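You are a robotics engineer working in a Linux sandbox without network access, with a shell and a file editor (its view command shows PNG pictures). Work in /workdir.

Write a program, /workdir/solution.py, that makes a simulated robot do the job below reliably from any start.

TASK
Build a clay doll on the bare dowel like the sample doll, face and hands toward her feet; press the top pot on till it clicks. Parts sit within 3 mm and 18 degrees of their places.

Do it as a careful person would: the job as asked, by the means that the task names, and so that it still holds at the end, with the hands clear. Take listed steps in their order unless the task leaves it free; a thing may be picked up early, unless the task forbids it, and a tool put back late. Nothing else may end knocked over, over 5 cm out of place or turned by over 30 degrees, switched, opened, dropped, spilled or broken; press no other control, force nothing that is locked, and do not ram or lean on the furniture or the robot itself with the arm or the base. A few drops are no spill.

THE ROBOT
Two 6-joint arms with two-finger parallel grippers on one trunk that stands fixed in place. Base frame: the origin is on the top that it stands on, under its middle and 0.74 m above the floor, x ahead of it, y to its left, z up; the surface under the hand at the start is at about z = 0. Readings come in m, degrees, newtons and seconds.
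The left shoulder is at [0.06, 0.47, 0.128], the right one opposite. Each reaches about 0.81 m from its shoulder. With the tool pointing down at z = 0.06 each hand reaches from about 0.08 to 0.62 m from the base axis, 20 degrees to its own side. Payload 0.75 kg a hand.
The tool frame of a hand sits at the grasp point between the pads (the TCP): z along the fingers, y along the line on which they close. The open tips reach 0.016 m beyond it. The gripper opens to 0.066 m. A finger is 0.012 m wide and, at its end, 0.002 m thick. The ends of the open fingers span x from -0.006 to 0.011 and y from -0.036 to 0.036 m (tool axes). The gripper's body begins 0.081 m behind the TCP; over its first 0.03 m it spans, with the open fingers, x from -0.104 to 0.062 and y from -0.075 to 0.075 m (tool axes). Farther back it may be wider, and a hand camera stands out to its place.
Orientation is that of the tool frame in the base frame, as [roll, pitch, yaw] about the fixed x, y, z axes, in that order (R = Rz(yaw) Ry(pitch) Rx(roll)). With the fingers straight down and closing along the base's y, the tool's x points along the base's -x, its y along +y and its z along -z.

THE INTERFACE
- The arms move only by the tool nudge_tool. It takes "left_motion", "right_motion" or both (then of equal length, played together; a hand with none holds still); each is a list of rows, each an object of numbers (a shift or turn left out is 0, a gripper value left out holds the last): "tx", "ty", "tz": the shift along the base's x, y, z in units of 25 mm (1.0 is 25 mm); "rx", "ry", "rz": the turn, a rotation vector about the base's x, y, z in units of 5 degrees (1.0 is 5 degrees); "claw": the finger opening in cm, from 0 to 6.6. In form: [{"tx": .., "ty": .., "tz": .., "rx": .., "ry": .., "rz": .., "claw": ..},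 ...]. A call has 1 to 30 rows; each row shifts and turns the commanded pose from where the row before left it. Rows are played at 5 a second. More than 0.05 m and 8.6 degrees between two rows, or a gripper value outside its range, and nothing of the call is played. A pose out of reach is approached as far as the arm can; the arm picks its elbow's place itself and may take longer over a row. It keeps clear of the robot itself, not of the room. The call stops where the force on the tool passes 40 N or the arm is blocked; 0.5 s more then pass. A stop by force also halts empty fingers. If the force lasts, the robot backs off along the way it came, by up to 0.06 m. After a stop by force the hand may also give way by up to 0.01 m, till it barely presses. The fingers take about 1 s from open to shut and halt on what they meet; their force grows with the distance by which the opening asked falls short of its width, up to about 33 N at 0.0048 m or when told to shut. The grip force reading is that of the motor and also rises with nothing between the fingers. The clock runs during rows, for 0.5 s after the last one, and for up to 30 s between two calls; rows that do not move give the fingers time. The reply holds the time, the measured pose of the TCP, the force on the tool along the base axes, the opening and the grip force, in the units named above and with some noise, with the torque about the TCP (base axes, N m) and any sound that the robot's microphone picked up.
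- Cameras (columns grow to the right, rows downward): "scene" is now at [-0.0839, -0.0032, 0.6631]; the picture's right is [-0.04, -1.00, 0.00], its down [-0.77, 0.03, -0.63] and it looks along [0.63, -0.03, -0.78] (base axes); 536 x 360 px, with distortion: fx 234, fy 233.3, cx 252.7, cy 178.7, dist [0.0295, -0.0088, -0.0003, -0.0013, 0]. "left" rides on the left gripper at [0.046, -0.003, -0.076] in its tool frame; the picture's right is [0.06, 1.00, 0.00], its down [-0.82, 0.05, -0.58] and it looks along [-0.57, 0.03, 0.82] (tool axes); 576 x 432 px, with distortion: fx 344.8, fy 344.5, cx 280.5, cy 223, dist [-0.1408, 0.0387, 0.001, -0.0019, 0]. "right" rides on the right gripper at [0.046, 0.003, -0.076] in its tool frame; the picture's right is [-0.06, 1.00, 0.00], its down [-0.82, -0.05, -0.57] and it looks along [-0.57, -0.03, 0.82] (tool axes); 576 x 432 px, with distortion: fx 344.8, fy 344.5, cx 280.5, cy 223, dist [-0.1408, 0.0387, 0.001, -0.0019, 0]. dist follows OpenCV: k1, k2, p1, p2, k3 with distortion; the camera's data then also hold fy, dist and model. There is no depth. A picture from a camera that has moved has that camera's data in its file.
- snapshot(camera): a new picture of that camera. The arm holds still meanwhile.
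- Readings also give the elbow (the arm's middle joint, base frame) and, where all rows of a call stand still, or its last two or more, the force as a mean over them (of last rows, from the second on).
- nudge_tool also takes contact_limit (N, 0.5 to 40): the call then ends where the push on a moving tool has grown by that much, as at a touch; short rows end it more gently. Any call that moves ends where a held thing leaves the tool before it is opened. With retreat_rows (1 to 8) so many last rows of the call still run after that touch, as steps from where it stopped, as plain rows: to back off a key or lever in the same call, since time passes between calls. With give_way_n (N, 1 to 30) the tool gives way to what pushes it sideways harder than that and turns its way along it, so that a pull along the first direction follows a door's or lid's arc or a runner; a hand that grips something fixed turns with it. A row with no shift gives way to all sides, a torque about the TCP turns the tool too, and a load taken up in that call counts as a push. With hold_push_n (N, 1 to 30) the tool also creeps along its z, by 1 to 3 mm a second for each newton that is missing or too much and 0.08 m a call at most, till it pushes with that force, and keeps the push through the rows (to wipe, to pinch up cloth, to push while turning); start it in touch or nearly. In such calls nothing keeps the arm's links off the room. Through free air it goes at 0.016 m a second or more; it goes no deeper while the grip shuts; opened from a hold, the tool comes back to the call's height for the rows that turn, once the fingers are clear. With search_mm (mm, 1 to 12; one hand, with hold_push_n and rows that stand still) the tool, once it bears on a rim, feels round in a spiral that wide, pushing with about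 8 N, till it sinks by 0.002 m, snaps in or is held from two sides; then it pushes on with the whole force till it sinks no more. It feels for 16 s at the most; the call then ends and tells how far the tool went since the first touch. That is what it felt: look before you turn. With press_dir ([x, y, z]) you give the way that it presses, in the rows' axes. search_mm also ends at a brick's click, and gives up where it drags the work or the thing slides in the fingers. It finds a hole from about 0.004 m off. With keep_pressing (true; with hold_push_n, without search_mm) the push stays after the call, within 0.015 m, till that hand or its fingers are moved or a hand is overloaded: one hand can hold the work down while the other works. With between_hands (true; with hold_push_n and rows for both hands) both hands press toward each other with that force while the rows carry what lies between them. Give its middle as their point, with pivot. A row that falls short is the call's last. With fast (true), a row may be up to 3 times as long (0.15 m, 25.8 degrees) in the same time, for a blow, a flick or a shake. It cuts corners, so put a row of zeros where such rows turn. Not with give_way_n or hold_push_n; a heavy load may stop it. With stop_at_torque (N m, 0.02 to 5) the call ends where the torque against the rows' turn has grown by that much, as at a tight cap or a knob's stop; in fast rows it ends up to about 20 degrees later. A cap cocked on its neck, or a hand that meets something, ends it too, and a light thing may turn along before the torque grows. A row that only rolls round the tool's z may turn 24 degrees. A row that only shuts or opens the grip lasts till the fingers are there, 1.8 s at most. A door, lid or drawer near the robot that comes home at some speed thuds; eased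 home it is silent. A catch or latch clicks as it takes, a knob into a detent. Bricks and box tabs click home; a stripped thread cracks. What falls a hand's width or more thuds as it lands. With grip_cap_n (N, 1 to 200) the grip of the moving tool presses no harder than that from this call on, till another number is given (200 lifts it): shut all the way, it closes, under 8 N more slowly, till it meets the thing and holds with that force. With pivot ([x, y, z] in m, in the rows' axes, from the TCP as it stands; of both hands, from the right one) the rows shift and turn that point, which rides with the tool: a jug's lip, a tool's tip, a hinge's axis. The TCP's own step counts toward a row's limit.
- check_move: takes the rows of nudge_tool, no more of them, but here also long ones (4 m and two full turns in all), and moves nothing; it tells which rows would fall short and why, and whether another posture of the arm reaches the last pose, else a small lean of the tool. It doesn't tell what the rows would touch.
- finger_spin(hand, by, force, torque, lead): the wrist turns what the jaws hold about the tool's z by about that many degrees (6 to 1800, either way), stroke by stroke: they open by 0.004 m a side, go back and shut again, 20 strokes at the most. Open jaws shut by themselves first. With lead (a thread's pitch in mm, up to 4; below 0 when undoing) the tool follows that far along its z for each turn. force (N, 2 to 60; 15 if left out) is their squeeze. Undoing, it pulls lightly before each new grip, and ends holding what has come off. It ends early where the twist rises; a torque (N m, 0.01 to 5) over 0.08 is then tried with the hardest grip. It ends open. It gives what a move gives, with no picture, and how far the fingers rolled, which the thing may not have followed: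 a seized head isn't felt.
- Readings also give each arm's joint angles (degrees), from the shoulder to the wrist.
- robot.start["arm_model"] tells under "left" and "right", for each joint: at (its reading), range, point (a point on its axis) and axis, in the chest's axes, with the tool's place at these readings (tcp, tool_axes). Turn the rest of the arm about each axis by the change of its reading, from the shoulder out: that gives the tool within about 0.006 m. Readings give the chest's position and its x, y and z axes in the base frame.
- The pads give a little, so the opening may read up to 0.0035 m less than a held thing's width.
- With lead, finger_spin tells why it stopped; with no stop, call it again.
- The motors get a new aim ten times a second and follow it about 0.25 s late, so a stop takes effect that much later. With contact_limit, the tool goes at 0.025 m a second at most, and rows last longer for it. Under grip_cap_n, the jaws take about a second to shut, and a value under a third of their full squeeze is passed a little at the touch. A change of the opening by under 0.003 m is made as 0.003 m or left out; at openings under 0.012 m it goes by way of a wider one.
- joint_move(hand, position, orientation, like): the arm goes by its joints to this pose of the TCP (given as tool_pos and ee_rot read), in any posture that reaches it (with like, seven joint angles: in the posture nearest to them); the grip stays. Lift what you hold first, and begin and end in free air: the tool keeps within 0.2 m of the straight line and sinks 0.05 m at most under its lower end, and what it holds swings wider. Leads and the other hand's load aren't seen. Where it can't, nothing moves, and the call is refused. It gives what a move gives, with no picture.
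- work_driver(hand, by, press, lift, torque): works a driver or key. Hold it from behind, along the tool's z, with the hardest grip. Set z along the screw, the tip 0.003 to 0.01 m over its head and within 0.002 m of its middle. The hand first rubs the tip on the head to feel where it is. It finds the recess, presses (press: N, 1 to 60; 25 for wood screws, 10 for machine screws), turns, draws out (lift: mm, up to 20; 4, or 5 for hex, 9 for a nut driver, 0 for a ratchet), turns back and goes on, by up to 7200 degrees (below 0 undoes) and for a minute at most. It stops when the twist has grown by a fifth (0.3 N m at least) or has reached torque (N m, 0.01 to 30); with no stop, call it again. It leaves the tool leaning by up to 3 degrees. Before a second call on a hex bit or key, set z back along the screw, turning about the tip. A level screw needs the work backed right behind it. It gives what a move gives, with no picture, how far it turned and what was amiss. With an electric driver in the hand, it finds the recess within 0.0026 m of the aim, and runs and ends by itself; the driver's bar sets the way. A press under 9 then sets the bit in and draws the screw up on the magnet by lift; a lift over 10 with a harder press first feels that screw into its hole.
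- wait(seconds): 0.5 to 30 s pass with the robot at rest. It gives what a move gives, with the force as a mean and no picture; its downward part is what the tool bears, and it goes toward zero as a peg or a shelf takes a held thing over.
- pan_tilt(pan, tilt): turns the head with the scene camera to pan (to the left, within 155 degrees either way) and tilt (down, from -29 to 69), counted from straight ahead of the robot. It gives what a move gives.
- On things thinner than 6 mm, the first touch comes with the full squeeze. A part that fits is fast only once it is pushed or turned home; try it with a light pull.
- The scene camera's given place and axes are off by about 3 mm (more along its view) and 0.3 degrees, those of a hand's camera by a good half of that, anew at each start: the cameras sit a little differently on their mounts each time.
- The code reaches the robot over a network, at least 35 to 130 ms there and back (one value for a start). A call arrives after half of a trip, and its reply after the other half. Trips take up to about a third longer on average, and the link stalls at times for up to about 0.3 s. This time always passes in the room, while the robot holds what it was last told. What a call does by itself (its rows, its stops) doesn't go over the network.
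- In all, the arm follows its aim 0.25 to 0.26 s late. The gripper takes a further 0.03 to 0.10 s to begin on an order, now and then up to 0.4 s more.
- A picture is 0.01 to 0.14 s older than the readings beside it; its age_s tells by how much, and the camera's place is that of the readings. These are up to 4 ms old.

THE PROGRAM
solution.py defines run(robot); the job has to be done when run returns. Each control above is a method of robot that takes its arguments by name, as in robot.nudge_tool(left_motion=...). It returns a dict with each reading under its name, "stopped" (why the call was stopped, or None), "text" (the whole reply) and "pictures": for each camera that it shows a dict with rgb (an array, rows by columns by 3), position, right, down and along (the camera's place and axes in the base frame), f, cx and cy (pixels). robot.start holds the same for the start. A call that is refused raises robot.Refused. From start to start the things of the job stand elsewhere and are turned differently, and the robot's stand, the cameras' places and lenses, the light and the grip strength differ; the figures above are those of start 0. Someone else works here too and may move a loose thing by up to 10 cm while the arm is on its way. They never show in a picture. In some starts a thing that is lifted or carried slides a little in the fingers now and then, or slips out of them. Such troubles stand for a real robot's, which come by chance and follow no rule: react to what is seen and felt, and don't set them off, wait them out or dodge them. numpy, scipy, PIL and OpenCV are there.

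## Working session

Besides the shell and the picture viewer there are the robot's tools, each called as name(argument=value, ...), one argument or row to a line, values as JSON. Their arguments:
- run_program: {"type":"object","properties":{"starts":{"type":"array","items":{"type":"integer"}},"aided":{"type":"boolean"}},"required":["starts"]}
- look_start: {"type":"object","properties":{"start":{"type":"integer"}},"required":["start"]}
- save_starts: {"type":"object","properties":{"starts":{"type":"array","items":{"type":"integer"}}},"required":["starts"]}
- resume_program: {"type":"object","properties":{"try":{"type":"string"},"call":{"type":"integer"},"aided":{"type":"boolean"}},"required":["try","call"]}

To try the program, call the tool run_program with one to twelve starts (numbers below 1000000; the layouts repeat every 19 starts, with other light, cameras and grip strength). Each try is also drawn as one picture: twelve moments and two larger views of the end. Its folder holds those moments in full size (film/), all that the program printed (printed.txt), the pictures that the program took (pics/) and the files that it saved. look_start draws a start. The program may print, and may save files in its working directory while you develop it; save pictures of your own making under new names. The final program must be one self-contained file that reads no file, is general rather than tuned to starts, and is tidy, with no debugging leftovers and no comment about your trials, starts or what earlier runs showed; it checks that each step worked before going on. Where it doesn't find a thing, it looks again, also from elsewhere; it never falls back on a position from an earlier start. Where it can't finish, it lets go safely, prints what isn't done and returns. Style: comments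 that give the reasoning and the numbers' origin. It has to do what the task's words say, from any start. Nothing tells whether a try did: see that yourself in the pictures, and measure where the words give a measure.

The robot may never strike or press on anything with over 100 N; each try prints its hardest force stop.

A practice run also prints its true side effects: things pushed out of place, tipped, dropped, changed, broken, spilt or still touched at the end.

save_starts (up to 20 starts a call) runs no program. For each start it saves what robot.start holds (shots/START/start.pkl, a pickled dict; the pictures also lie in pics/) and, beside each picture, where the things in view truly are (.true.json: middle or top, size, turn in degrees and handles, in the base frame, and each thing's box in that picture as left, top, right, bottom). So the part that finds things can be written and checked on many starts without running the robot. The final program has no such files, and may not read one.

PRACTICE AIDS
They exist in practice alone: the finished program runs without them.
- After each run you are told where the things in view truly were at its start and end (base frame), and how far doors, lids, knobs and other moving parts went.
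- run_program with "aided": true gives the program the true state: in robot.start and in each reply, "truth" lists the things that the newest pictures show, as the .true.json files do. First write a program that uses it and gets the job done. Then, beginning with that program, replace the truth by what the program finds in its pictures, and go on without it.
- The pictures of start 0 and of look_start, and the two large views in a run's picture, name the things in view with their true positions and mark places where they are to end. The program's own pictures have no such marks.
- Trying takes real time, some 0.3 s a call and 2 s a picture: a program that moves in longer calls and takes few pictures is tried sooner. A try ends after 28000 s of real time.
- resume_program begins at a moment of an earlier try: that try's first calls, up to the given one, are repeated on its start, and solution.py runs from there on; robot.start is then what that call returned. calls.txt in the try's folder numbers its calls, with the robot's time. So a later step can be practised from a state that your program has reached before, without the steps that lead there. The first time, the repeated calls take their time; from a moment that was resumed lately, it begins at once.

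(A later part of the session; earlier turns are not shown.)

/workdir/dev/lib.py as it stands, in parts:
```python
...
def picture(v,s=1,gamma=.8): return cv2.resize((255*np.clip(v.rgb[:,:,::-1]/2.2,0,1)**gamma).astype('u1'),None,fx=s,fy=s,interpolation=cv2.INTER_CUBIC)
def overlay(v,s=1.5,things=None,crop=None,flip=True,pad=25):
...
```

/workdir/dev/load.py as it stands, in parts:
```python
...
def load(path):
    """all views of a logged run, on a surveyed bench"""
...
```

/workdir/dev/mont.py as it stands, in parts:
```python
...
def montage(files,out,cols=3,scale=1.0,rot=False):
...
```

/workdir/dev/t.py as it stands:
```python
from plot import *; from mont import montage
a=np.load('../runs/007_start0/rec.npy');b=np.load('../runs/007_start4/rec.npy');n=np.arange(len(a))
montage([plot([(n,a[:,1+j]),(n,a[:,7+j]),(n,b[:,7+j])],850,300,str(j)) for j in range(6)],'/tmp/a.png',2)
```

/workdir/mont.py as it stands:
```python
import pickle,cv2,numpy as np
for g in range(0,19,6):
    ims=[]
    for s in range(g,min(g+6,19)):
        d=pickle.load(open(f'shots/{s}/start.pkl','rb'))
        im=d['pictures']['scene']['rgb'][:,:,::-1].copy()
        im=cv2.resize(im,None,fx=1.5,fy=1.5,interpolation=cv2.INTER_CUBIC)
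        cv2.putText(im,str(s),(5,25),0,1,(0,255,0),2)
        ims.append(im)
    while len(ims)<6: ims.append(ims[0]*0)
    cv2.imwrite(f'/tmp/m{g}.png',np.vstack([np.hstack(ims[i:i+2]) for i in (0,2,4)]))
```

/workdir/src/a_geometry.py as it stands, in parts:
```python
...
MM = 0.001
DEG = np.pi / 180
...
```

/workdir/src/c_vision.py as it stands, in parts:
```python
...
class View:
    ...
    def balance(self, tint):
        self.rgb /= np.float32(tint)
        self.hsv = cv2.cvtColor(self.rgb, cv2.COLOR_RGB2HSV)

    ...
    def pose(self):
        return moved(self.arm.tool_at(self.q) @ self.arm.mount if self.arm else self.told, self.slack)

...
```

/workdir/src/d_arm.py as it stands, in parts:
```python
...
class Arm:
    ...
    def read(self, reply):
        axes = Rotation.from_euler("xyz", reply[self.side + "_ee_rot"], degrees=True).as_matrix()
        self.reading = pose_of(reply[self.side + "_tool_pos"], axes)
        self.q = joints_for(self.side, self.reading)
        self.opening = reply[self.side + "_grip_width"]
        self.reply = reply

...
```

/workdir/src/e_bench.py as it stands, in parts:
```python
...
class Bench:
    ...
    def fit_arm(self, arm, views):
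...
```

```bash
cd /workdir && cat src/d_arm.py
```

```text
# -------------------------------------------------------------------------------------- arms
OPEN = 66 * MM
# An arm's errors: six joint offsets and a shift of the hand, sized after the stated 2 to 6 degrees.
ARM_GIVE = np.r_[np.full(6, 4 * DEG), np.full(3, 5 * MM)]
# Measured by moving each joint to and fro: how far it trails its command for friction, and how far
# it yields to a torque (per N m).
TRAIL = np.array([0.22, 0.5, 0.45, 0.08, 0.05, 0.2]) * DEG
YIELD = np.array([0, 0.15, 0.14, 0.5, 0.3, 0]) * DEG


class Trouble(Exception):
    """A step did not work."""


def sag(side, q):
    """What to add to joint commands for the arm's own weight (masses in kg, usual for such an arm)."""
    elbow, wrist, tool = links(side, q + np.vstack([np.zeros(6), 1e-4 * np.eye(6)]))
    energy = 9.81 * (0.77 * elbow[:, 2, 3] + 0.63 * wrist[:, 2, 3] + 0.6 * (tool @ [-0.025, 0, -0.09, 1])[:, 2])
    return YIELD * (energy[1:] - energy[0]) / 1e-4


def spaced(start, end, count):
    return np.linspace(np.array(start, float), np.array(end, float), count)


def hand_balls(opening):
    """The hand as balls (x, y, z, radius) in the tool frame, from its stated extent and pictures of it."""
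    blade = np.vstack([spaced(tip, root, 9) for tip, root in zip(FINGER[:4], FINGER[4:])])
    blade = np.vstack([np.c_[blade, np.zeros(len(blade))], spaced((-8, 20, -66, 17), (15, 20, -66, 17), 2)])
    blade[:, 1] += opening / 2 / MM
    return MM * np.vstack([
        blade, blade * [1, -1, 1, 1],
        spaced((-8, -62, -96, 15), (-8, 62, -96, 15), 7), spaced((10, -62, -96, 15), (10, 62, -96, 15), 7),  # rail
        spaced((54, -12, -72, 2), (54, 12, -72, 2), 4), spaced((60, -12, -83, 2), (60, 12, -83, 2), 4),      # camera
        spaced((40, 0, -90, 17), (25, 0, -110, 17), 2),
        spaced((-102, -20, -97, 2), (-102, 20, -97, 2), 7), spaced((-90, -10, -113, 14), (-90, 10, -113, 14), 3),
        spaced((-75, 0, -122, 22), (-35, 0, -120, 22), 3),                                      # housing on top
        spaced((0, 0, -125, 34), (0, 0, -200, 34), 4)])                                         # motor and wrist


class Arm:
    """One arm: its readings, its calibration and moves that allow for its soft joints.

    Joint angles are always those of the readings; tool poses are always the true ones.
    """

    def __init__(self, robot, side):
        self.robot, self.side = robot, side
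        self.errors, self.calibrated = np.zeros(9), False
        self.tint, self.held = None, None           # `held` is a Thing posed in the tool frame
        self.read(robot.start)
        self.mount = self.told_mount = inv(self.reading) @ View(robot.start["pictures"][side], 1).told
        self.goal, self.bias, self.way = self.q, np.zeros(6), np.zeros(6)
        self.command = links(side, self.q + sag(side, self.q))[2]

    def read(self, reply):
        axes = Rotation.from_euler("xyz", reply[self.side + "_ee_rot"], degrees=True).as_matrix()
        self.reading = pose_of(reply[self.side + "_tool_pos"], axes)
        self.q = joints_for(self.side, self.reading)
        self.opening = reply[self.side + "_grip_width"]
        self.reply = reply

    def tool_at(self, q, errors=None):
        errors = self.errors if errors is None else errors
        return links(self.side, q + errors[:6])[2] @ shift(*errors[6:])

    def joints_at(self, T):
        return joints_for(self.side, T @ shift(*-self.errors[6:])) - self.errors[:6]

    @property
    def tool(self):
        return self.tool_at(self.q)

    def camera_sway(self, q):
        """How the camera's pose depends on each of the arm's errors."""
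        here = self.tool_at(q) @ self.mount
        return np.transpose([step_to(here, self.tool_at(q, self.errors + e) @ self.mount) / 1e-5
                             for e in 1e-5 * np.eye(len(self.errors))])

    def balls(self, q, opening=None, held=None):
        """Centres (..., n, 3) and radii of balls that cover the hand, what it holds and the links."""
        hand = hand_balls(self.opening if opening is None else opening)
        if held:
            hand = np.vstack([hand, np.c_[apply(held.pose, RIMS[held.name]), np.zeros(len(RIMS[held.name]))]])
        elbow, wrist, _ = (T[..., None, :3, 3] for T in links(self.side, q + self.errors[:6]))
        t = np.linspace(0, 1, 6)[:, None]
        limbs = np.concatenate([wrist + t * (elbow - wrist),
                                elbow + t[1:3] * (SHOULDERS[self.side][:3, 3] - elbow)], -2)
        return np.concatenate([apply(self.tool_at(q), hand[:, :3]), limbs], -2), np.r_[hand[:, 3], np.full(8, 0.04)]

    def play(self, goals, claw=None):
        """Move through joint goals, one a row, each led by the friction and sag expected there.

        Returns False if the robot cut the move short.
        """
        rows = []
        for q in goals:
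            self.way = np.where(np.abs(q - self.goal) > 0.02 * DEG, np.sign(q - self.goal), self.way)
            self.goal = q
            pose = links(self.side, q + self.bias + self.way * TRAIL + sag(self.side, q))[2]
            step = step_to(self.command, pose) / np.repeat([0.025, 5 * DEG], 3)
            rows.append(dict(zip(("tx", "ty", "tz", "rx", "ry", "rz"), map(float, step))))
            self.command = pose
        rows.append({"tx": 0.0} if claw is None else {"claw": float(np.clip(claw * 100, 0, 6.6))})
        self.heard = ""
        for first in range(0, len(rows), 30):
            self.read(self.robot.nudge_tool(**{self.side + "_motion": rows[first:first + 30]}))
            self.heard += self.reply["text"]
            if self.reply["stopped"]:
                self.command, self.goal = self.reading, self.q
                return False
        return True

    def follow(self, waypoints, pace=0.03):
        """Run through joint waypoints at `pace` metres a row, easing in and out."""
        path = np.vstack([spaced(a, b, 40)[1:] for a, b in zip([self.goal, *waypoints], waypoints)])
        path = np.vstack([self.goal, path])
        tools = self.tool_at(path)
        turns = Rotation.from_matrix(tools[1:, :3, :3] @ np.swapaxes(tools[:-1, :3, :3], 1, 2)).magnitude()
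        effort = np.max([norm(np.diff(tools[:, :3, 3], axis=0), axis=1) / pace, turns / (pace * 200 * DEG),
                         np.abs(np.diff(path, axis=0)).max(1) / (pace * 300 * DEG)], 0)
        run = np.r_[0, np.cumsum(effort + 1e-9)]
        strides = np.r_[0.5, np.ones(int(run[-1])), 0.5, 0.2]
        stops = np.cumsum(strides) / strides.sum() * run[-1]
        return self.play(np.transpose([np.interp(stops, run, joint) for joint in path.T]))

    def line(self, start, end, stride):
        """Joint goals for a straight move of the tool, `stride` metres apart."""
        step = step_to(start, end)
        count = int(max(norm(step[:3]) / stride, norm(step[3:]) / (stride * 250 * DEG))) + 1
        return self.joints_at(np.array([moved(start, step * k / count) for k in range(1, count + 1)]))

    def slide(self, end, stride=0.008):
        goals = self.line(self.tool_at(self.goal), end, stride)
        if np.isnan(goals).any():
            raise Trouble("a straight move is out of reach")
        return self.play(goals)

    def learn(self):
        """Fold most of what the joints fell short by into the commands to come."""
        self.bias += 0.8 * (self.goal - self.q)

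    def trim(self, point, sideways):
        """Shift a point of the tool frame by `sideways` (x, y) with joints 4 and 5 alone.

        They have the least friction, so they follow a correction of a fraction of a millimetre.
        """
        nudges = 1e-4 * np.array([np.zeros(6), [0, 0, 0, 1, 0, -np.cos(self.q[4])], [0, 0, 0, 0, 1, 0]])
        places = (self.tool_at(self.q + nudges) @ np.r_[point, 1])[:, :2]
        J = (places[1:] - places[0]).T / 1e-4
        self.bias += np.linalg.solve(J.T @ J + 0.02 ** 2 * np.eye(2), J.T @ sideways) @ nudges[1:] / 1e-4

    def grip(self, opening):
        return self.play([], claw=opening)

    def view(self, picture):
        view = View(picture, 1 if self.tint is None else self.tint)
        view.arm, view.q = self, joints_for(self.side, view.told @ inv(self.told_mount))
        view.give = leeway(0.3, 0.3, 0.08, 0.08)     # what the error model leaves unexplained
        view.hand = Thing("fingers", np.eye(4), pieces=fingers(self.opening))
        return view

    def find_mount(self, views):
        """Place the camera on the hand by where the fingers show in its pictures."""
        found = []
        for view in views:
            hand, others = view.hand, view.things
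            hand.pose = hand.home = view.pose @ inv(self.mount)
            hand.give, view.things = leeway(4, 4, 0.01, 0.01), [hand]
            adjust([view], [hand], (20, 10, 5, 2))
            found.append((inv(hand.pose) @ view.pose)[:3, 3])
            view.things, view.slack = others, np.zeros(6)
        self.mount = pose_of(np.median(found, 0), self.mount[:3, :3])

    def snapshot(self):
        return self.view(self.robot.snapshot(camera=self.side)["pictures"][self.side])


def rims(name):
    """A few points round a part that stand for it when it is carried."""
    points = np.vstack([piece.points for piece in SHAPES[name]])
    ways = rings([(0.3, -1), (1, -1), (1, 0), (1, 1)], 8)
    return points[np.unique((points @ ways.T).argmax(0))]


RIMS = {name: rims(name) for name in ORDER}
```

```bash
cd /workdir && cat src/e_bench.py; cat dev/lib.py dev/load.py dev/tail.py dev/exp2.py dev/build.sh
```

```text
# ------------------------------------------------------------------------------------- bench
RADII = dict(zip(ORDER, np.array([28.5, 24.3, 17, 12.5, 19.5, 15, 21.5, 15]) * MM))
# The robot's own fixed parts as upright cylinders (x, y, radius, top), measured in the scene
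# picture: the camera pole with its foot, and each arm's plate and turret.
FIXTURES = [(-0.02, 0, 0.052, 0.09), (-0.035, 0, 0.04, 0.75)] + [
    (0.06, y, radius, top) for y in (-0.47, 0.47) for radius, top in ((0.112, 0.025), (0.075, 0.16))]
RESTS = {"right": shift(0.30, -0.50, 0.30) @ pointing(0, 70 * DEG),
         "left": shift(0.30, 0.50, 0.30) @ pointing(0, 70 * DEG)}
SIGHT = np.array([-np.sin(19 * DEG), 0, np.cos(19 * DEG)])     # from a hand's camera, past the fingertips


def cylinders(thing):
    """Upright cylinders (x, y, radius, top) that cover a thing."""
    x, y, z = thing.pose[:3, 3]
    if thing.name == "stand":
        return [(x, y, 45 * MM, z + 20 * MM), (x, y, 3 * MM, z + DOWEL_TOP)]
    if thing.name == "sample":
        return [(x, y, 58 * MM, z + 30 * MM), (x, y, 33 * MM, z + 228 * MM)]
    points = apply(thing.pose, RIMS[thing.name])
    middle = (points.min(0) + points.max(0))[:2] / 2
    return [(*middle, norm(points[:, :2] - middle, axis=1).max(), points[:, 2].max())]


class Bench:
    """What is known about the work place, and the ways of looking at it and moving about in it."""

    def __init__(self, robot):
        self.robot = robot
        self.right, self.left = self.arms = [Arm(robot, "right"), Arm(robot, "left")]
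        self.tint = self.board = self.stand = self.sample = None
        self.parts = {}                     # loose parts by name
        self.stack = []                     # parts on the dowel, from the bottom up
        self.random = np.random.default_rng(0)

    @property
    def things(self):
        return [t for t in (self.board, self.stand, self.sample, *self.stack, *self.parts.values()) if t]

    def ground(self, points):
        """Height of the board or the table under the points."""
        local = (points[..., :2] - self.board.pose[:2, 3]) @ self.board.pose[:2, :2]
        return np.where((np.abs(local) < BOARD[:2] / 2).all(-1), BOARD[2], 0)

    # ------------------------------------------------------------------------------- moving

    def clearance(self, arm, q, opening=None, held=None, ignore=(), floor=True):
        """Least distance of the arm from anything, for each set of joint angles; -1 out of range."""
        valid = ((q > JOINTS_LOW) & (q < JOINTS_HIGH)).all(-1)
        result = np.full(valid.shape, -1.0)
        centres, radii = arm.balls(q[valid], opening, held)
        x, y, z = np.moveaxis(np.float32(centres), -1, 0)
        gap = np.full(x.shape, 1, np.float32)
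        if self.stand is None:
            gap[:, :-2] = z[:, :-2] - 0.24  # nothing seen yet: all but the upper arm stays above the dolls
        elif floor:
            local = np.abs((centres[..., :2] - self.board.pose[:2, 3]) @ self.board.pose[:2, :2]) - BOARD[:2] / 2
            gap = np.minimum(z, np.maximum(local.max(-1), z - BOARD[2]))
        for cx, cy, radius, top in FIXTURES + [c for t in self.things[1:] if t not in ignore for c in cylinders(t)]:
            beside, above = np.hypot(x - cx, y - cy) - radius, z - top
            gap = np.minimum(gap, np.hypot(beside.clip(0), above.clip(0)) + np.maximum(beside, above).clip(None, 0))
        other = self.left if arm is self.right else self.right
        others, other_radii = other.balls(other.q)
        bulky, mine = other_radii > 0.02, radii > 0.012
        apart = norm(centres[:, mine, None] - others[bulky], axis=-1) - other_radii[bulky] - 0.06
        gap[:, mine] = np.minimum(gap[:, mine], apart.min(-1))
        result[valid] = (gap - radii).min(-1)
        return result

    def route(self, arm, goal):
        """Joint waypoints that keep clear of everything: the shortest way through a few trial postures."""
        def clear(q):
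            return self.clearance(arm, q, held=arm.held)

        ends = np.array([arm.goal, goal])
        margin = 0.02 if arm.calibrated else 0.04
        margins = np.minimum(margin, clear(ends) - 2 * MM)
        tools = arm.tool_at(ends)
        nodes = arm.joints_at(np.array([raised(T, height) for T in tools for height in (0.03, 0.07, 0.14, 0.22)]))
        for spread in (0.5, 1, 1.5):
            steps = self.random.normal([0, 0, 0.14, 0, 0, 0], spread * np.array([0.05, 0.05, 0.08, 0.3, 0.3, 0.3]), (60, 6))
            between = ends[0] + self.random.random((60, 1)) * (ends[1] - ends[0])
            nodes = np.vstack([nodes, arm.joints_at(np.array([moved(T, step) for T in tools for step in steps])),
                               between + self.random.normal(0, 0.3 * spread, (60, 6))])
            nodes = nodes[clear(nodes) > margin]
            every = np.vstack([ends, nodes])
            cost = norm((every[:, None] - every) * [1, 1, 0.8, 0.3, 0.4, 0.15], axis=-1) + 0.02
            passed = set()
            for _ in range(250):
                lengths, before = dijkstra(cost, indices=1, return_predecessors=True)
                if not np.isfinite(lengths[0]):
                    break
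                path = [0]
                while path[-1] != 1:
                    path.append(before[path[-1]])
                for a, b in set(zip(path, path[1:])) - passed:
                    q = spaced(every[a], every[b], int(cost[a, b] / 0.025) + 3)
                    way = np.linspace(0, cost[a, b], len(q))
                    # Close to either end the margin need not be wider than it is at that end.
                    need = np.minimum(margins[0] + 0.1 * way if a == 0 else margin,
                                      margins[1] + 0.1 * way[::-1] if b == 1 else margin)
                    if (clear(q) < np.minimum(need, margin)).any():
                        cost[a, b] = cost[b, a] = np.inf
                        break
                    passed.add((a, b))
                else:
                    return list(every[path[1:]])
        raise Trouble(f"no free way for the {arm.side} arm")

    def travel(self, arm, pose):
        goal = arm.joints_at(pose)
        if np.isnan(goal).any():
            raise Trouble(f"a place is out of the {arm.side} arm's reach")
        if np.abs(goal - arm.goal).max() > 0.1 * DEG:
            arm.bias = np.zeros(6)
            if not arm.follow(self.route(arm, goal), 0.02 if arm.held else 0.032):
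                raise Trouble(f"the {arm.side} arm was stopped: {arm.reply['stopped']}")

    def rest(self, arm):
        self.travel(arm, RESTS[arm.side])

    def lookouts(self, arm, target, distances, pitches, margin):
        """Free tool poses, and their joint angles, from which the camera has a clear sight of the target."""
        headings = bearing(target - SHOULDERS[arm.side][:3, 3]) + np.arange(-180, 180, 15) * DEG
        axes = pointing(*(a.ravel() for a in np.meshgrid(headings, np.array(pitches) * DEG)))
        poses = np.vstack([shift(*target) @ axes @ shift(*-(arm.mount[:3, 3] + d * SIGHT)) for d in distances])
        q = arm.joints_at(poses)
        good = self.clearance(arm, q, OPEN) > margin
        rays = target + np.linspace(0.1, 1, 20)[:, None] * ((poses @ arm.mount)[:, None, :3, 3] - target)
        for x, y, radius, top in FIXTURES + cylinders(self.sample) + [c for t in self.stack for c in cylinders(t)]:
            if np.hypot(target[0] - x, target[1] - y) > radius:
                good &= ~((np.hypot(rays[..., 0] - x, rays[..., 1] - y) < radius + 0.015) & (rays[..., 2] < top)).any(1)
        return poses[good], q[good]

    # ------------------------------------------------------------------------------ looking

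    def look(self, arm=None):
        """A new picture from an arm's camera, or else the scene camera's."""
        view = arm.snapshot() if arm else View(self.robot.snapshot(camera="scene")["pictures"]["scene"],
                                               1 if self.tint is None else self.tint)
        view.things = self.things
        if not arm:
            view.things = view.things + [self.body(a) for a in self.arms]
        return view

    @staticmethod
    def body(arm):
        """The arm as a thing that hides others from the scene camera."""
        centres, radii = arm.balls(arm.q)
        around = rings([(0, -1), (1, -0.5), (1, 0.5), (0, 1)], 6)
        cloud = (centres[:, None] + (radii[:, None, None] + 0.015) * around) / MM
        return Thing("arm", np.eye(4), pieces=[Piece("black", np.vstack(cloud[span]))
                                               for span in (slice(0, -8), slice(-8, -2), slice(-3, None))])

    def spot(self, name, views, near=None, within=0.15):
        """The likeliest place of a thing's foot, by its colours in all of the views, and its score."""
        places = GRID if near is None else GRID[norm(GRID - near[:2], axis=1) < within]
        for x, y, radius, _ in FIXTURES:
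            places = places[np.hypot(places[:, 0] - x, places[:, 1] - y) > radius]
        feet = np.c_[places, self.ground(places)]
        total, count = np.zeros(len(feet)), np.zeros(len(feet))
        for view in views:
            index, drawn = view.paint([t for t in view.things + self.things if t.name not in ("board", name)])
            hidden = cv2.dilate(np.uint8(index >= 0), np.ones((5, 5), np.uint8)) > 0

            def blob(colour, height, radius):
                return spot_scores(view, colour, feet + [0, 0, height], radius, hidden)

            if name == "sample":
                score = np.mean([blob(SHAPES[n][0].colour, SEATS[n] + HEIGHTS[n] / 2, RADII[n])
                                 for n in ("skirt", "frill", "bodice", "large pot", "small pot")], 0)
            elif name == "stand":
                score = blob("white", BASE_HEIGHT, 42 * MM) + np.nan_to_num(np.mean(
                    [blob("wood", height, 4 * MM) for height in (0.04, 0.07, 0.1, 0.13, 0.16, 0.19)], 0))
            else:
                score = blob(SHAPES[name][0].colour, HEIGHTS[name] / 2, RADII[name])
                if name == "head":          # black alone might be a shadow
                    score = 2 * np.sqrt(score.clip(0) * blob("tan", HEIGHTS[name] / 2, RADII[name]).clip(0.02))
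            total, count = total + np.nan_to_num(score), count + np.isfinite(score)
        score = total / np.maximum(count, 1)
        return feet[score.argmax()], score.max()

    def survey(self):
        """Raise the arms out of the way and find the board, the two stands and the parts."""
        for arm in self.arms:
            if arm.tool[2, 3] < 0.285:
                arm.slide(raised(arm.tool, 0.285 - arm.tool[2, 3]), 0.02)
        for arm in self.arms:
            self.rest(arm)
        for pan, tilt in ((0, 58), (0, 66), (20, 55), (-20, 55)):
            self.robot.pan_tilt(pan=pan, tilt=tilt)
            self.tint = self.board = self.stand = self.sample = None
            view = self.look()
            # The reddest third of the near surface is bare table; that gives a first colour balance.
            near = np.c_[GRID, np.zeros(len(GRID))][(GRID[:, 0] < 0.35) & (np.abs(GRID[:, 1]) < 0.35)][::7]
            warmth = view.lookup(view.rgb[..., 0] / view.rgb[..., 2], view.project(near), 0)
            self.tint = median_colour(view, near[warmth > np.percentile(warmth, 65)]) / TABLE_TINT
            view.balance(self.tint)
            self.board = Thing("board", find_board(view), leeway(10, 0.2, 0.05, 3))
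            grey = median_colour(view, apply(self.board.pose, 0.9 * SHAPES["board"][0].points))
            view.balance(grey)
            self.tint = self.tint * grey
            foot, sample_score = self.spot("sample", [view])
            self.sample = Thing("sample", shift(*foot), STANDING)
            foot, stand_score = self.spot("stand", [view], self.board.pose[:3, 3], 0.3)
            self.stand = Thing("stand", shift(*foot), STANDING)
            if min(sample_score, stand_score) > 0.2:
                break
        else:
            raise Trouble("the stand and the sample doll were not found")
        # The boldest colours first: each part found is masked out for the fainter ones.
        for name in ("frill", "skirt", "large pot", "pad", "bodice", "small pot", "head", "necklace"):
            foot, score = self.spot(name, [view])
            if score > 0.25:
                self.parts[name] = Thing(name, shift(*foot), leeway(10, 3, 8, 90))
        view.things = self.things + view.things[-2:]
        self.overview = view

    def calibrate(self, arm, count=8):
        """Find an arm's errors from pictures of the bench taken in postures that differ widely."""
        nearest = self.stand if arm is self.right else self.sample
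        found = [self.lookouts(arm, target, (0.22, 0.30), (45, 60, 75, 90, 105), 0.045)
                 for target in (self.stand.pose[:3, 3] + [0, 0, 0.04], nearest.pose[:3, 3] + [0, 0, 0.09])]
        poses, q = (np.concatenate(column) for column in zip(*found))
        chosen = [np.abs(q - q.mean(0)).sum(1).argmin()]
        while len(chosen) < count:
            chosen.append(norm((q[:, None] - q[chosen]) * [1, 2, 2, 0.7, 1, 0.5], axis=-1).min(1).argmax())
        views = []
        for k in sorted(chosen, key=lambda k: q[k, 5]):
            try:
                self.travel(arm, poses[k])
            except Trouble:
                continue
            views.append(self.look(arm))
        return self.fit_arm(arm, views)

    def fit_arm(self, arm, views):
        top = apply(self.board.pose, SHAPES["board"][0].points * [0.8, 0.9, 1])
        greys = [median_colour(view, top, view.paint(view.things)[0] > 0) for view in views]
        arm.tint = np.median([grey for grey in greys if grey is not None], 0)
        for view in views:
            view.balance(arm.tint)
        arm.find_mount(views)
        marks = [t for t in self.things if t.name not in ("head", "bodice")]
        adjust([self.overview], marks, (4, 3, 2))
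        for reaches in ((20, 14), (14, 10, 7)):
            for view in views:
                view.slack = np.zeros(6)
                view.turn_onto(self.things)
            adjust([self.overview] + views, marks, reaches, arm)
        shares = adjust([self.overview] + views, marks, (5, 3, 2, 2), arm)
        arm.calibrated = True
        return shares
import pickle,json,os,sys,glob,time
sys.path.insert(0,'/workdir/dev')
for _f in sorted(glob.glob('/workdir/src/[a-y]_*.py')): exec(compile(open(_f).read(),_f,'exec'))
from mont import montage
np.set_printoptions(precision=2,suppress=True,linewidth=200)
TN={'doll skirt':'skirt','doll frill':'frill','doll bodice':'bodice','doll necklace':'necklace','doll head':'head','pot pad':'pad','large water pot':'large pot','small water pot':'small pot','doll stand':'stand','sample doll':'sample','narrow project board':'board'}
def truth(T):
    o={}
    for t in T:
        n=TN.get(t['name'])
        if n is None: continue
        R=turn(2,(t['yaw']-90)*DEG); off={'head':-.0065,'bodice':.0065,'sample':.0025}.get(n,0)
        c=np.array(t['centre'])-R[:3,0]*off; c[2]=t['foot_top_z'][0] if t['tilt']<2 else c[2]-HEIGHTS.get(n,0)/2
        o[n]=Thing(n,shift(*c)@R,STANDING); o[n].tilt=t['tilt']
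    return o
def picture(v,s=1,gamma=.8): return cv2.resize((255*np.clip(v.rgb[:,:,::-1]/2.2,0,1)**gamma).astype('u1'),None,fx=s,fy=s,interpolation=cv2.INTER_CUBIC)
def overlay(v,s=1.5,things=None,crop=None,flip=True,pad=25):
    im=picture(v,s); index,drawn=v.paint(v.things if things is None else things); box=[]
    for k,(t,p,c,l) in enumerate(drawn):
        _,at,n=v.outline(index,k,c,l)
        if crop is not None and (t is crop or t.name==crop): box.append(v.pixels(l))
        for u in at: cv2.circle(im,(int((u[0]+.5)*s*16-8),int((u[1]+.5)*s*16-8)),10,(0,255,0) if p.colour not in('green','teal') else (255,0,255),-1,cv2.LINE_AA,4)
    if crop is not None:
        if not box: return None
        b=np.vstack(box); a=np.clip((b.min(0)-pad)*s,0,None).astype(int); b=np.clip((b.max(0)+pad)*s,0,None).astype(int); im=im[a[1]:b[1],a[0]:b[0]]
        if im.size==0: return None
    return im[::-1,::-1].copy() if flip and v.arm else im
class Done(BaseException): pass
class Replay:
    class Refused(Exception): pass
    def __init__(s,path,stop=None):
        s.path=path if path.startswith('runs') else 'runs/'+path; s.log=pickle.load(open(s.path+'/log.pkl','rb')); s.k=0; s.stop=stop; s.truth={}
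        F=sorted((f for f in glob.glob(s.path+'/pics/*.png') if '/000_' not in f),key=lambda f:int(os.path.basename(f).split('_')[0])); s.files={(0,c):f'{s.path}/pics/000_{c}.png' for c in('scene','left','right')}
        s.files.update(zip([(k,c) for k,l in enumerate(s.log) if k for c in l[2].get('pictures',{})],F))
        s.start=s.get(0)
    def get(s,k):
        d=dict(s.log[k][2]); d['pictures']={c:dict(p,rgb=cv2.imread(s.files[k,c])[:,:,::-1]) for c,p in d.get('pictures',{}).items()}
        for t in d.get('truth') or []: s.truth[t['name']]=t
        return d
    def __getattr__(s,n):
        if n.startswith('_'): raise AttributeError(n)
        def f(**k):
            s.k+=1
            if s.k>=len(s.log) or s.k==s.stop: raise Done('end')
            if s.log[s.k][0]!=n: raise Done(f'diverged at {s.k}: {n} for {s.log[s.k][0]}')
            return s.get(s.k)
        return f
exec(open('/workdir/dev/lib.py').read())
def load(path):
    """all views of a logged run, on a surveyed bench"""
    r=Replay(path); b=Bench(r); b.survey(); V={'right':[],'left':[]}
    for k in range(r.k+1,len(r.log)):
        n,a,_=r.log[k]; d=r.get(k)
        if 'right_tool_pos' in d:
            for arm in b.arms: arm.read(d)
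        if n=='snapshot' and a['camera']!='scene':
            arm=getattr(b,a['camera']); v=arm.view(d['pictures'][arm.side]); v.things=b.things; v.k=k; v.opening=arm.opening; v.truth=dict(r.truth); V[arm.side].append(v)
    return r,b,V


# ---- development wrapper (not part of the final program)
import pickle as _pickle, traceback as _tb, time as _time
np.set_printoptions(precision=2, suppress=True, linewidth=200)
class _Rec:
    def __init__(s, r):
        s._r = r; s.start = r.start; s.Refused = r.Refused; s.log = [('start', {}, s._strip(r.start))]; s.truth = {}
        s._tr(r.start)
    def _tr(s, d):
        for t in d.get('truth') or []: s.truth[t['name']] = t
    def _strip(s, d):
        d = dict(d); d['pictures'] = {k: {a: b for a, b in p.items() if a != 'rgb'} for k, p in (d.get('pictures') or {}).items()}; return d
    def __getattr__(s, n):
        def f(**k):
            try: d = getattr(s._r, n)(**k)
            except s.Refused as e:
                s.log.append((n, k, {'refused': str(e)})); raise
            s.log.append((n, k, s._strip(d))); s._tr(d); return d
        return f
_run = run
def run(robot):
    global REC
    REC = r = _Rec(robot); t = _time.process_time()
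    try: _run(r)
    except Exception: print(_tb.format_exc()[-1500:])
    finally: _pickle.dump(r.log, open('log.pkl', 'wb'))
    print('calls', len(r.log), 'cpu %.0f' % (_time.process_time() - t))


def run(robot):
    b = Bench(robot)
    b.survey()
    arm = b.left
    b.calibrate(arm, 8)
    S = b.sample.pose[:3, 3]
    for z, pitches in ((0.04, (42, 55, 70)), (0.095, (25, 45, 70)), (0.14, (20, 40, 65)), (0.195, (15, 35, 70))):
        for p in pitches:
            P, q = b.lookouts(arm, S + [0, 0, z], (0.135,), (p,), 0.008)
            if not len(P): P, q = b.lookouts(arm, S + [0, 0, z], (0.16,), (p,), 0.008)
            for k in sorted(set(np.linspace(0, len(P) - 1, 4).round().astype(int))) if len(P) else []:
                try: b.travel(arm, P[k]); b.look(arm)
                except Trouble as e: print(e)
    b.rest(arm)
    arm = b.right
    b.calibrate(arm, 8)
    for n, t in list(b.parts.items()):
        for p in (42, 60, 95):
            P, q = b.lookouts(arm, t.centre, (0.14,), (p,), 0.012)
            for k in sorted(set(np.linspace(0, len(P) - 1, 4 if n in ('head', 'bodice') else 2).round().astype(int))) if len(P) else []:
                try: b.travel(arm, P[k]); b.look(arm)
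                except Trouble as e: print(e)
#!/bin/bash
# usage: build.sh [experiment file]   (default: the real job)
cd /workdir
cat src/[a-y]_*.py ${1:-src/z_run.py} dev/tail.py > solution.py
python3 -m py_compile solution.py && echo built
```

```bash
cd /workdir && cat runs/012_start3/printed.txt; grep -n -i "stop\|block" runs/012_start3/calls.txt | head; cat dev/sub.py dev/mont.py /tmp/t.py; ls runs/012_start3 | head; python3 - <<'E'
import pickle
L=pickle.load(open('runs/012_start3/log.pkl','rb'))
for k,(n,a,d) in enumerate(L):
    if d.get('stopped'): print(k,n,d['stopped'],d['text'][:700])
E
```

```text
no free way for the left arm
no free way for the left arm
no free way for the left arm
no free way for the left arm
the left arm was stopped: stopped in row 15 (left hand): the arm was blocked; the commanded pose is now the measured one
no free way for the left arm
the left arm was stopped: stopped in row 18 (left hand): the arm was blocked (upper arm on something outside); the commanded pose is now the measured one
calls 259 cpu 41
def sub(f,a,b,n=1):
    f='/workdir/src/'+f if '/' not in f else f
    s=open(f).read(); assert s.count(a)>=1,(f,a); assert n==0 or s.count(a)==n,(f,a,s.count(a)); open(f,'w').write(s.replace(a,b))
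def between(f,a,b,new):
    f='/workdir/src/'+f; s=open(f).read(); i=s.index(a); j=s.index(b,i+1) if b else len(s); open(f,'w').write(s[:i]+new+s[j:])
import sys,cv2,numpy as np,os
def montage(files,out,cols=3,scale=1.0,rot=False):
    ims=[]
    for f in files:
        im=cv2.imread(f) if isinstance(f,str) else f
        if rot: im=im[::-1,::-1].copy()
        if scale!=1: im=cv2.resize(im,None,fx=scale,fy=scale,interpolation=cv2.INTER_AREA if scale<1 else cv2.INTER_CUBIC)
        if isinstance(f,str): cv2.putText(im,os.path.basename(f)[:-4],(4,14),0,0.5,(0,255,0),1)
        ims.append(im)
    H=max(i.shape[0] for i in ims); W=max(i.shape[1] for i in ims)
    ims=[cv2.copyMakeBorder(i,0,H-i.shape[0],0,W-i.shape[1],cv2.BORDER_CONSTANT) for i in ims]
    while len(ims)%cols: ims.append(ims[0]*0)
    cv2.imwrite(out,np.vstack([np.hstack(ims[i:i+cols]) for i in range(0,len(ims),cols)]))
if __name__=='__main__':
    montage(sys.argv[4:],sys.argv[1],int(sys.argv[2]),float(sys.argv[3]))
exec(open('/workdir/dev/load.py').read())
for run in sys.argv[1:]:
  r,b,V=load(run)
  T=truth(r.truth.values())
  for arm in b.arms:
    W=V[arm.side][:10]
    t0=time.time(); sh=b.fit_arm(arm,W); print(run,arm.side,'%.1fs'%(time.time()-t0),arm.errors[:6]/DEG,arm.errors[6:]/MM,(arm.mount-arm.told_mount)[:3,3]/MM)
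    print('  slack rms',np.sqrt(np.mean([(v.slack/np.repeat([MM,DEG],3))**2 for v in W],0)),b.overview.slack/np.repeat([MM,DEG],3))
    print('  ',' '.join('%s %.2f %s'%(t.name[:3],sh[t],np.round((t.pose[:3,3]-T[t.name].pose[:3,3])*1000,1)) for t in sh if t.name in T))
    if arm.side=='right' and run==sys.argv[1]: montage([overlay(v,1) for v in W[:6]],'/tmp/a.png',3,0.9)
calls.txt
film
film.png
log.pkl
pics
printed.txt
solution.py
15 nudge_tool stopped in row 8 (left hand): the arm was blocked (upper arm on something outside); the commanded pose is now the measured one time: 33.0
left_tool_pos: [0.1935, 0.2854, 0.2259]
left_ee_rot: [179.9, 26.5, 125.0]
left_contact_force: [-1.2, -1.4, -3.9]
left_torque: [-0.07, -0.03, 0.07]
left_grip_width: 0.066
left_gripper_force: 0.1
left_joint angles: [53.7, -42.9, 0.0, 129.8, 0.5, 66.7, -1.4]
left_elbow: [-0.035, 0.6, 0.3879]
right_tool_pos: [0.2972, -0.5001, 0.2985]
right_ee_rot: [-180.0, 19.7, 179.8]
right_contact_force: [1.1, -0.3, 1.4]
right_torque: [0.04, 0.08, -0.03]
right_grip_width: 0.066
right_gripper_force: 0.0
right_joint angles: [-10.0, -33.8, 0.0, 109.1, 3.3, 85.3, -9.6]
right_elbow: [-0.0559, -0.4491, 0.41]
left joints allow a turn about the tool's z of: [170.0, -170.0]
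the left upper arm leant on someth
52 nudge_tool stopped in row 15 (left hand): the arm was blocked; the commanded pose is now the measured one time: 143.8
left_tool_pos: [0.1968, 0.258, 0.2132]
left_ee_rot: [174.3, 38.0, 135.1]
left_contact_force: [5.5, -3.9, 3.2]
left_torque: [0.1, 0.05, -0.03]
left_grip_width: 0.066
left_gripper_force: 0.0
left_joint angles: [75.5, -41.7, 0.0, 135.8, -28.0, 57.9, 41.7]
left_elbow: [0.021, 0.62, 0.3919]
right_tool_pos: [0.2973, -0.5005, 0.2978]
right_ee_rot: [-179.9, 19.7, 179.9]
right_contact_force: [0.0, 0.7, 0.3]
right_torque: [0.0, 0.03, -0.03]
right_grip_width: 0.066
right_gripper_force: 0.1
right_joint angles: [-10.1, -33.9, 0.0, 109.3, 3.3, 85.2, -9.7]
right_elbow: [-0.0558, -0.4489, 0.4099]
left joints allow a turn about the tool's z of: [210.0, -130.0]
the left upper arm leant on somethin
77 nudge_tool stopped in row 18 (left hand): the arm was blocked (upper arm on something outside); the commanded pose is now the measured one time: 228.6
left_tool_pos: [0.1789, 0.3105, 0.1478]
left_ee_rot: [177.6, 21.1, 151.4]
left_contact_force: [-2.9, -1.7, -1.1]
left_torque: [-0.1, -0.06, 0.08]
left_grip_width: 0.066
left_gripper_force: 0.1
left_joint angles: [68.6, -41.0, 0.0, 142.4, -16.9, 64.6, 45.7]
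left_elbow: [0.0051, 0.612, 0.3929]
right_tool_pos: [0.2973, -0.5005, 0.2978]
right_ee_rot: [-179.9, 19.7, 179.9]
right_contact_force: [0.2, 0.5, -0.1]
right_torque: [-0.02, -0.03, -0.01]
right_grip_width: 0.066
right_gripper_force: 0.0
right_joint angles: [-10.1, -33.9, 0.0, 109.3, 3.3, 85.2, -9.8]
right_elbow: [-0.0558, -0.4489, 0.4099]
left joints allow a turn about the tool's z of: [220.0, -130.0]
the left upper arm leant o
```

View /workdir/start0/pics/000_scene.png

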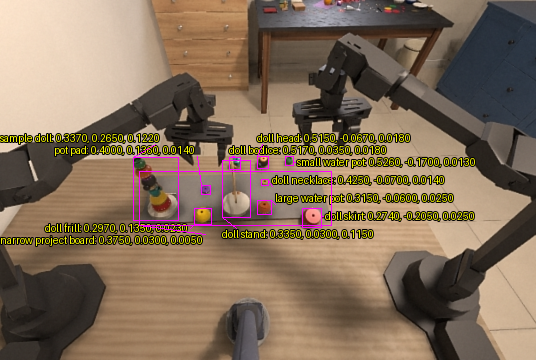

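```bash
cd /workdir && ls runs/012_start3/film; python3 -c "
import cv2
im=cv2.imread('runs/012_start3/film.png'); print(im.shape)"
```

```text
00_0s.png
01_23s.png
02_50s.png
03_93s.png
04_136s.png
05_176s.png
06_229s.png
07_295s.png
08_380s.png
09_506s.png
10_632s.png
11_776s.png
(1000, 1280, 3)
```

View /workdir/runs/012_start3/film.png

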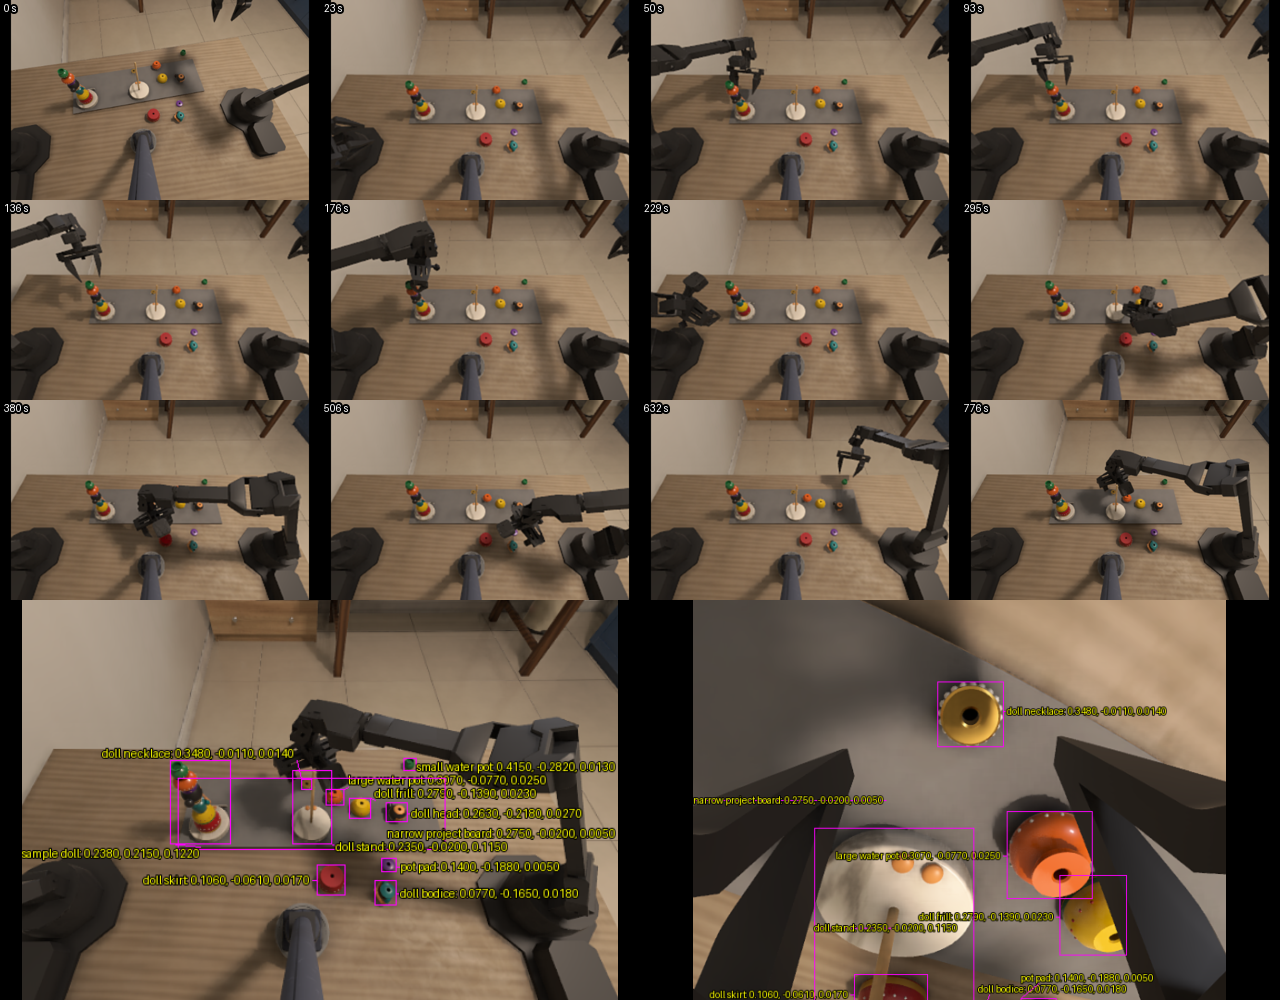

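```bash
cd /workdir && cat > /tmp/t1.py <<'E'
exec(open('/workdir/dev/load.py').read())
r,b,V=load('012_start3')
print({s:len(v) for s,v in V.items()})
for arm in (b.right,b.left):
    W=V[arm.side][:8 if arm is b.right else 7]
    sh=b.fit_arm(arm,W); print(arm.side,arm.errors[:6]/DEG,arm.errors[6:]/MM,(arm.mount-arm.told_mount)[:3,3]/MM)
    for v in V[arm.side][len(W):]: v.balance(arm.tint)
for s in V:
    print(s,[ (v.k, int(np.degrees(np.arcsin(-v.pose[2,2])))) for v in V[s]])
ims=[overlay(v,2,crop='sample') for v in V['left'][7:]]
ims=[cv2.resize(i,None,fx=420/max(i.shape[:2]),fy=420/max(i.shape[:2]),interpolation=cv2.INTER_AREA) for i in ims if i is not None]
montage([picture(v,1)[::-1,::-1] for v in V['left'][7:]][:16],'/tmp/a.png',4,0.7)
E
rm -f /tmp/a.png; python3 /tmp/t1.py
```

```text
{'right': 67, 'left': 36}
right [-1.17 -0.51  0.46  2.82  1.76  4.58] [0.35 1.93 0.51] [ 1.44 -0.34 -0.29]
left [-1.03 -0.15 -0.19  1.08 -5.54  1.69] [ 3.04 -0.8   2.2 ] [-1.17 -0.17  3.1 ]
right [(92, 22), (94, 22), (96, 8), (98, 41), (100, 12), (102, 27), (104, 12), (106, 70), (108, 7), (111, 7), (114, 25), (117, 25), (120, 60), (123, 60), (126, 7), (129, 7), (131, 25), (134, 25), (137, 59), (140, 60), (143, 7), (146, 8), (149, 25), (152, 25), (155, 59), (158, 60), (160, 7), (162, 25), (164, 25), (167, 60), (170, 60), (173, 7), (175, 7), (178, 7), (180, 7), (183, 25), (185, 25), (187, 25), (189, 25), (192, 60), (194, 60), (196, 60), (198, 60), (201, 7), (204, 7), (207, 25), (210, 25), (213, 60), (216, 60), (219, 7), (221, 7), (224, 7), (226, 7), (229, 25), (231, 25), (233, 25), (235, 25), (238, 60), (240, 60), (242, 60), (244, 60), (246, 7), (248, 7), (250, 25), (252, 25), (255, 59), (258, 60)]
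left [(8, 41), (10, 10), (12, 9), (14, 48), (17, 10), (19, 11), (21, 12), (23, 6), (25, 5), (27, 5), (29, 5), (32, -11), (34, -11), (36, 8), (38, 8), (40, 8), (42, 9), (45, -16), (47, -16), (49, 3), (51, 3), (54, 7), (57, 31), (59, 32), (61, 31), (63, 32), (66, -17), (68, -18), (71, -17), (74, 2), (76, 2), (79, -1), (82, 34), (84, 34), (86, 34), (88, 34)]
```

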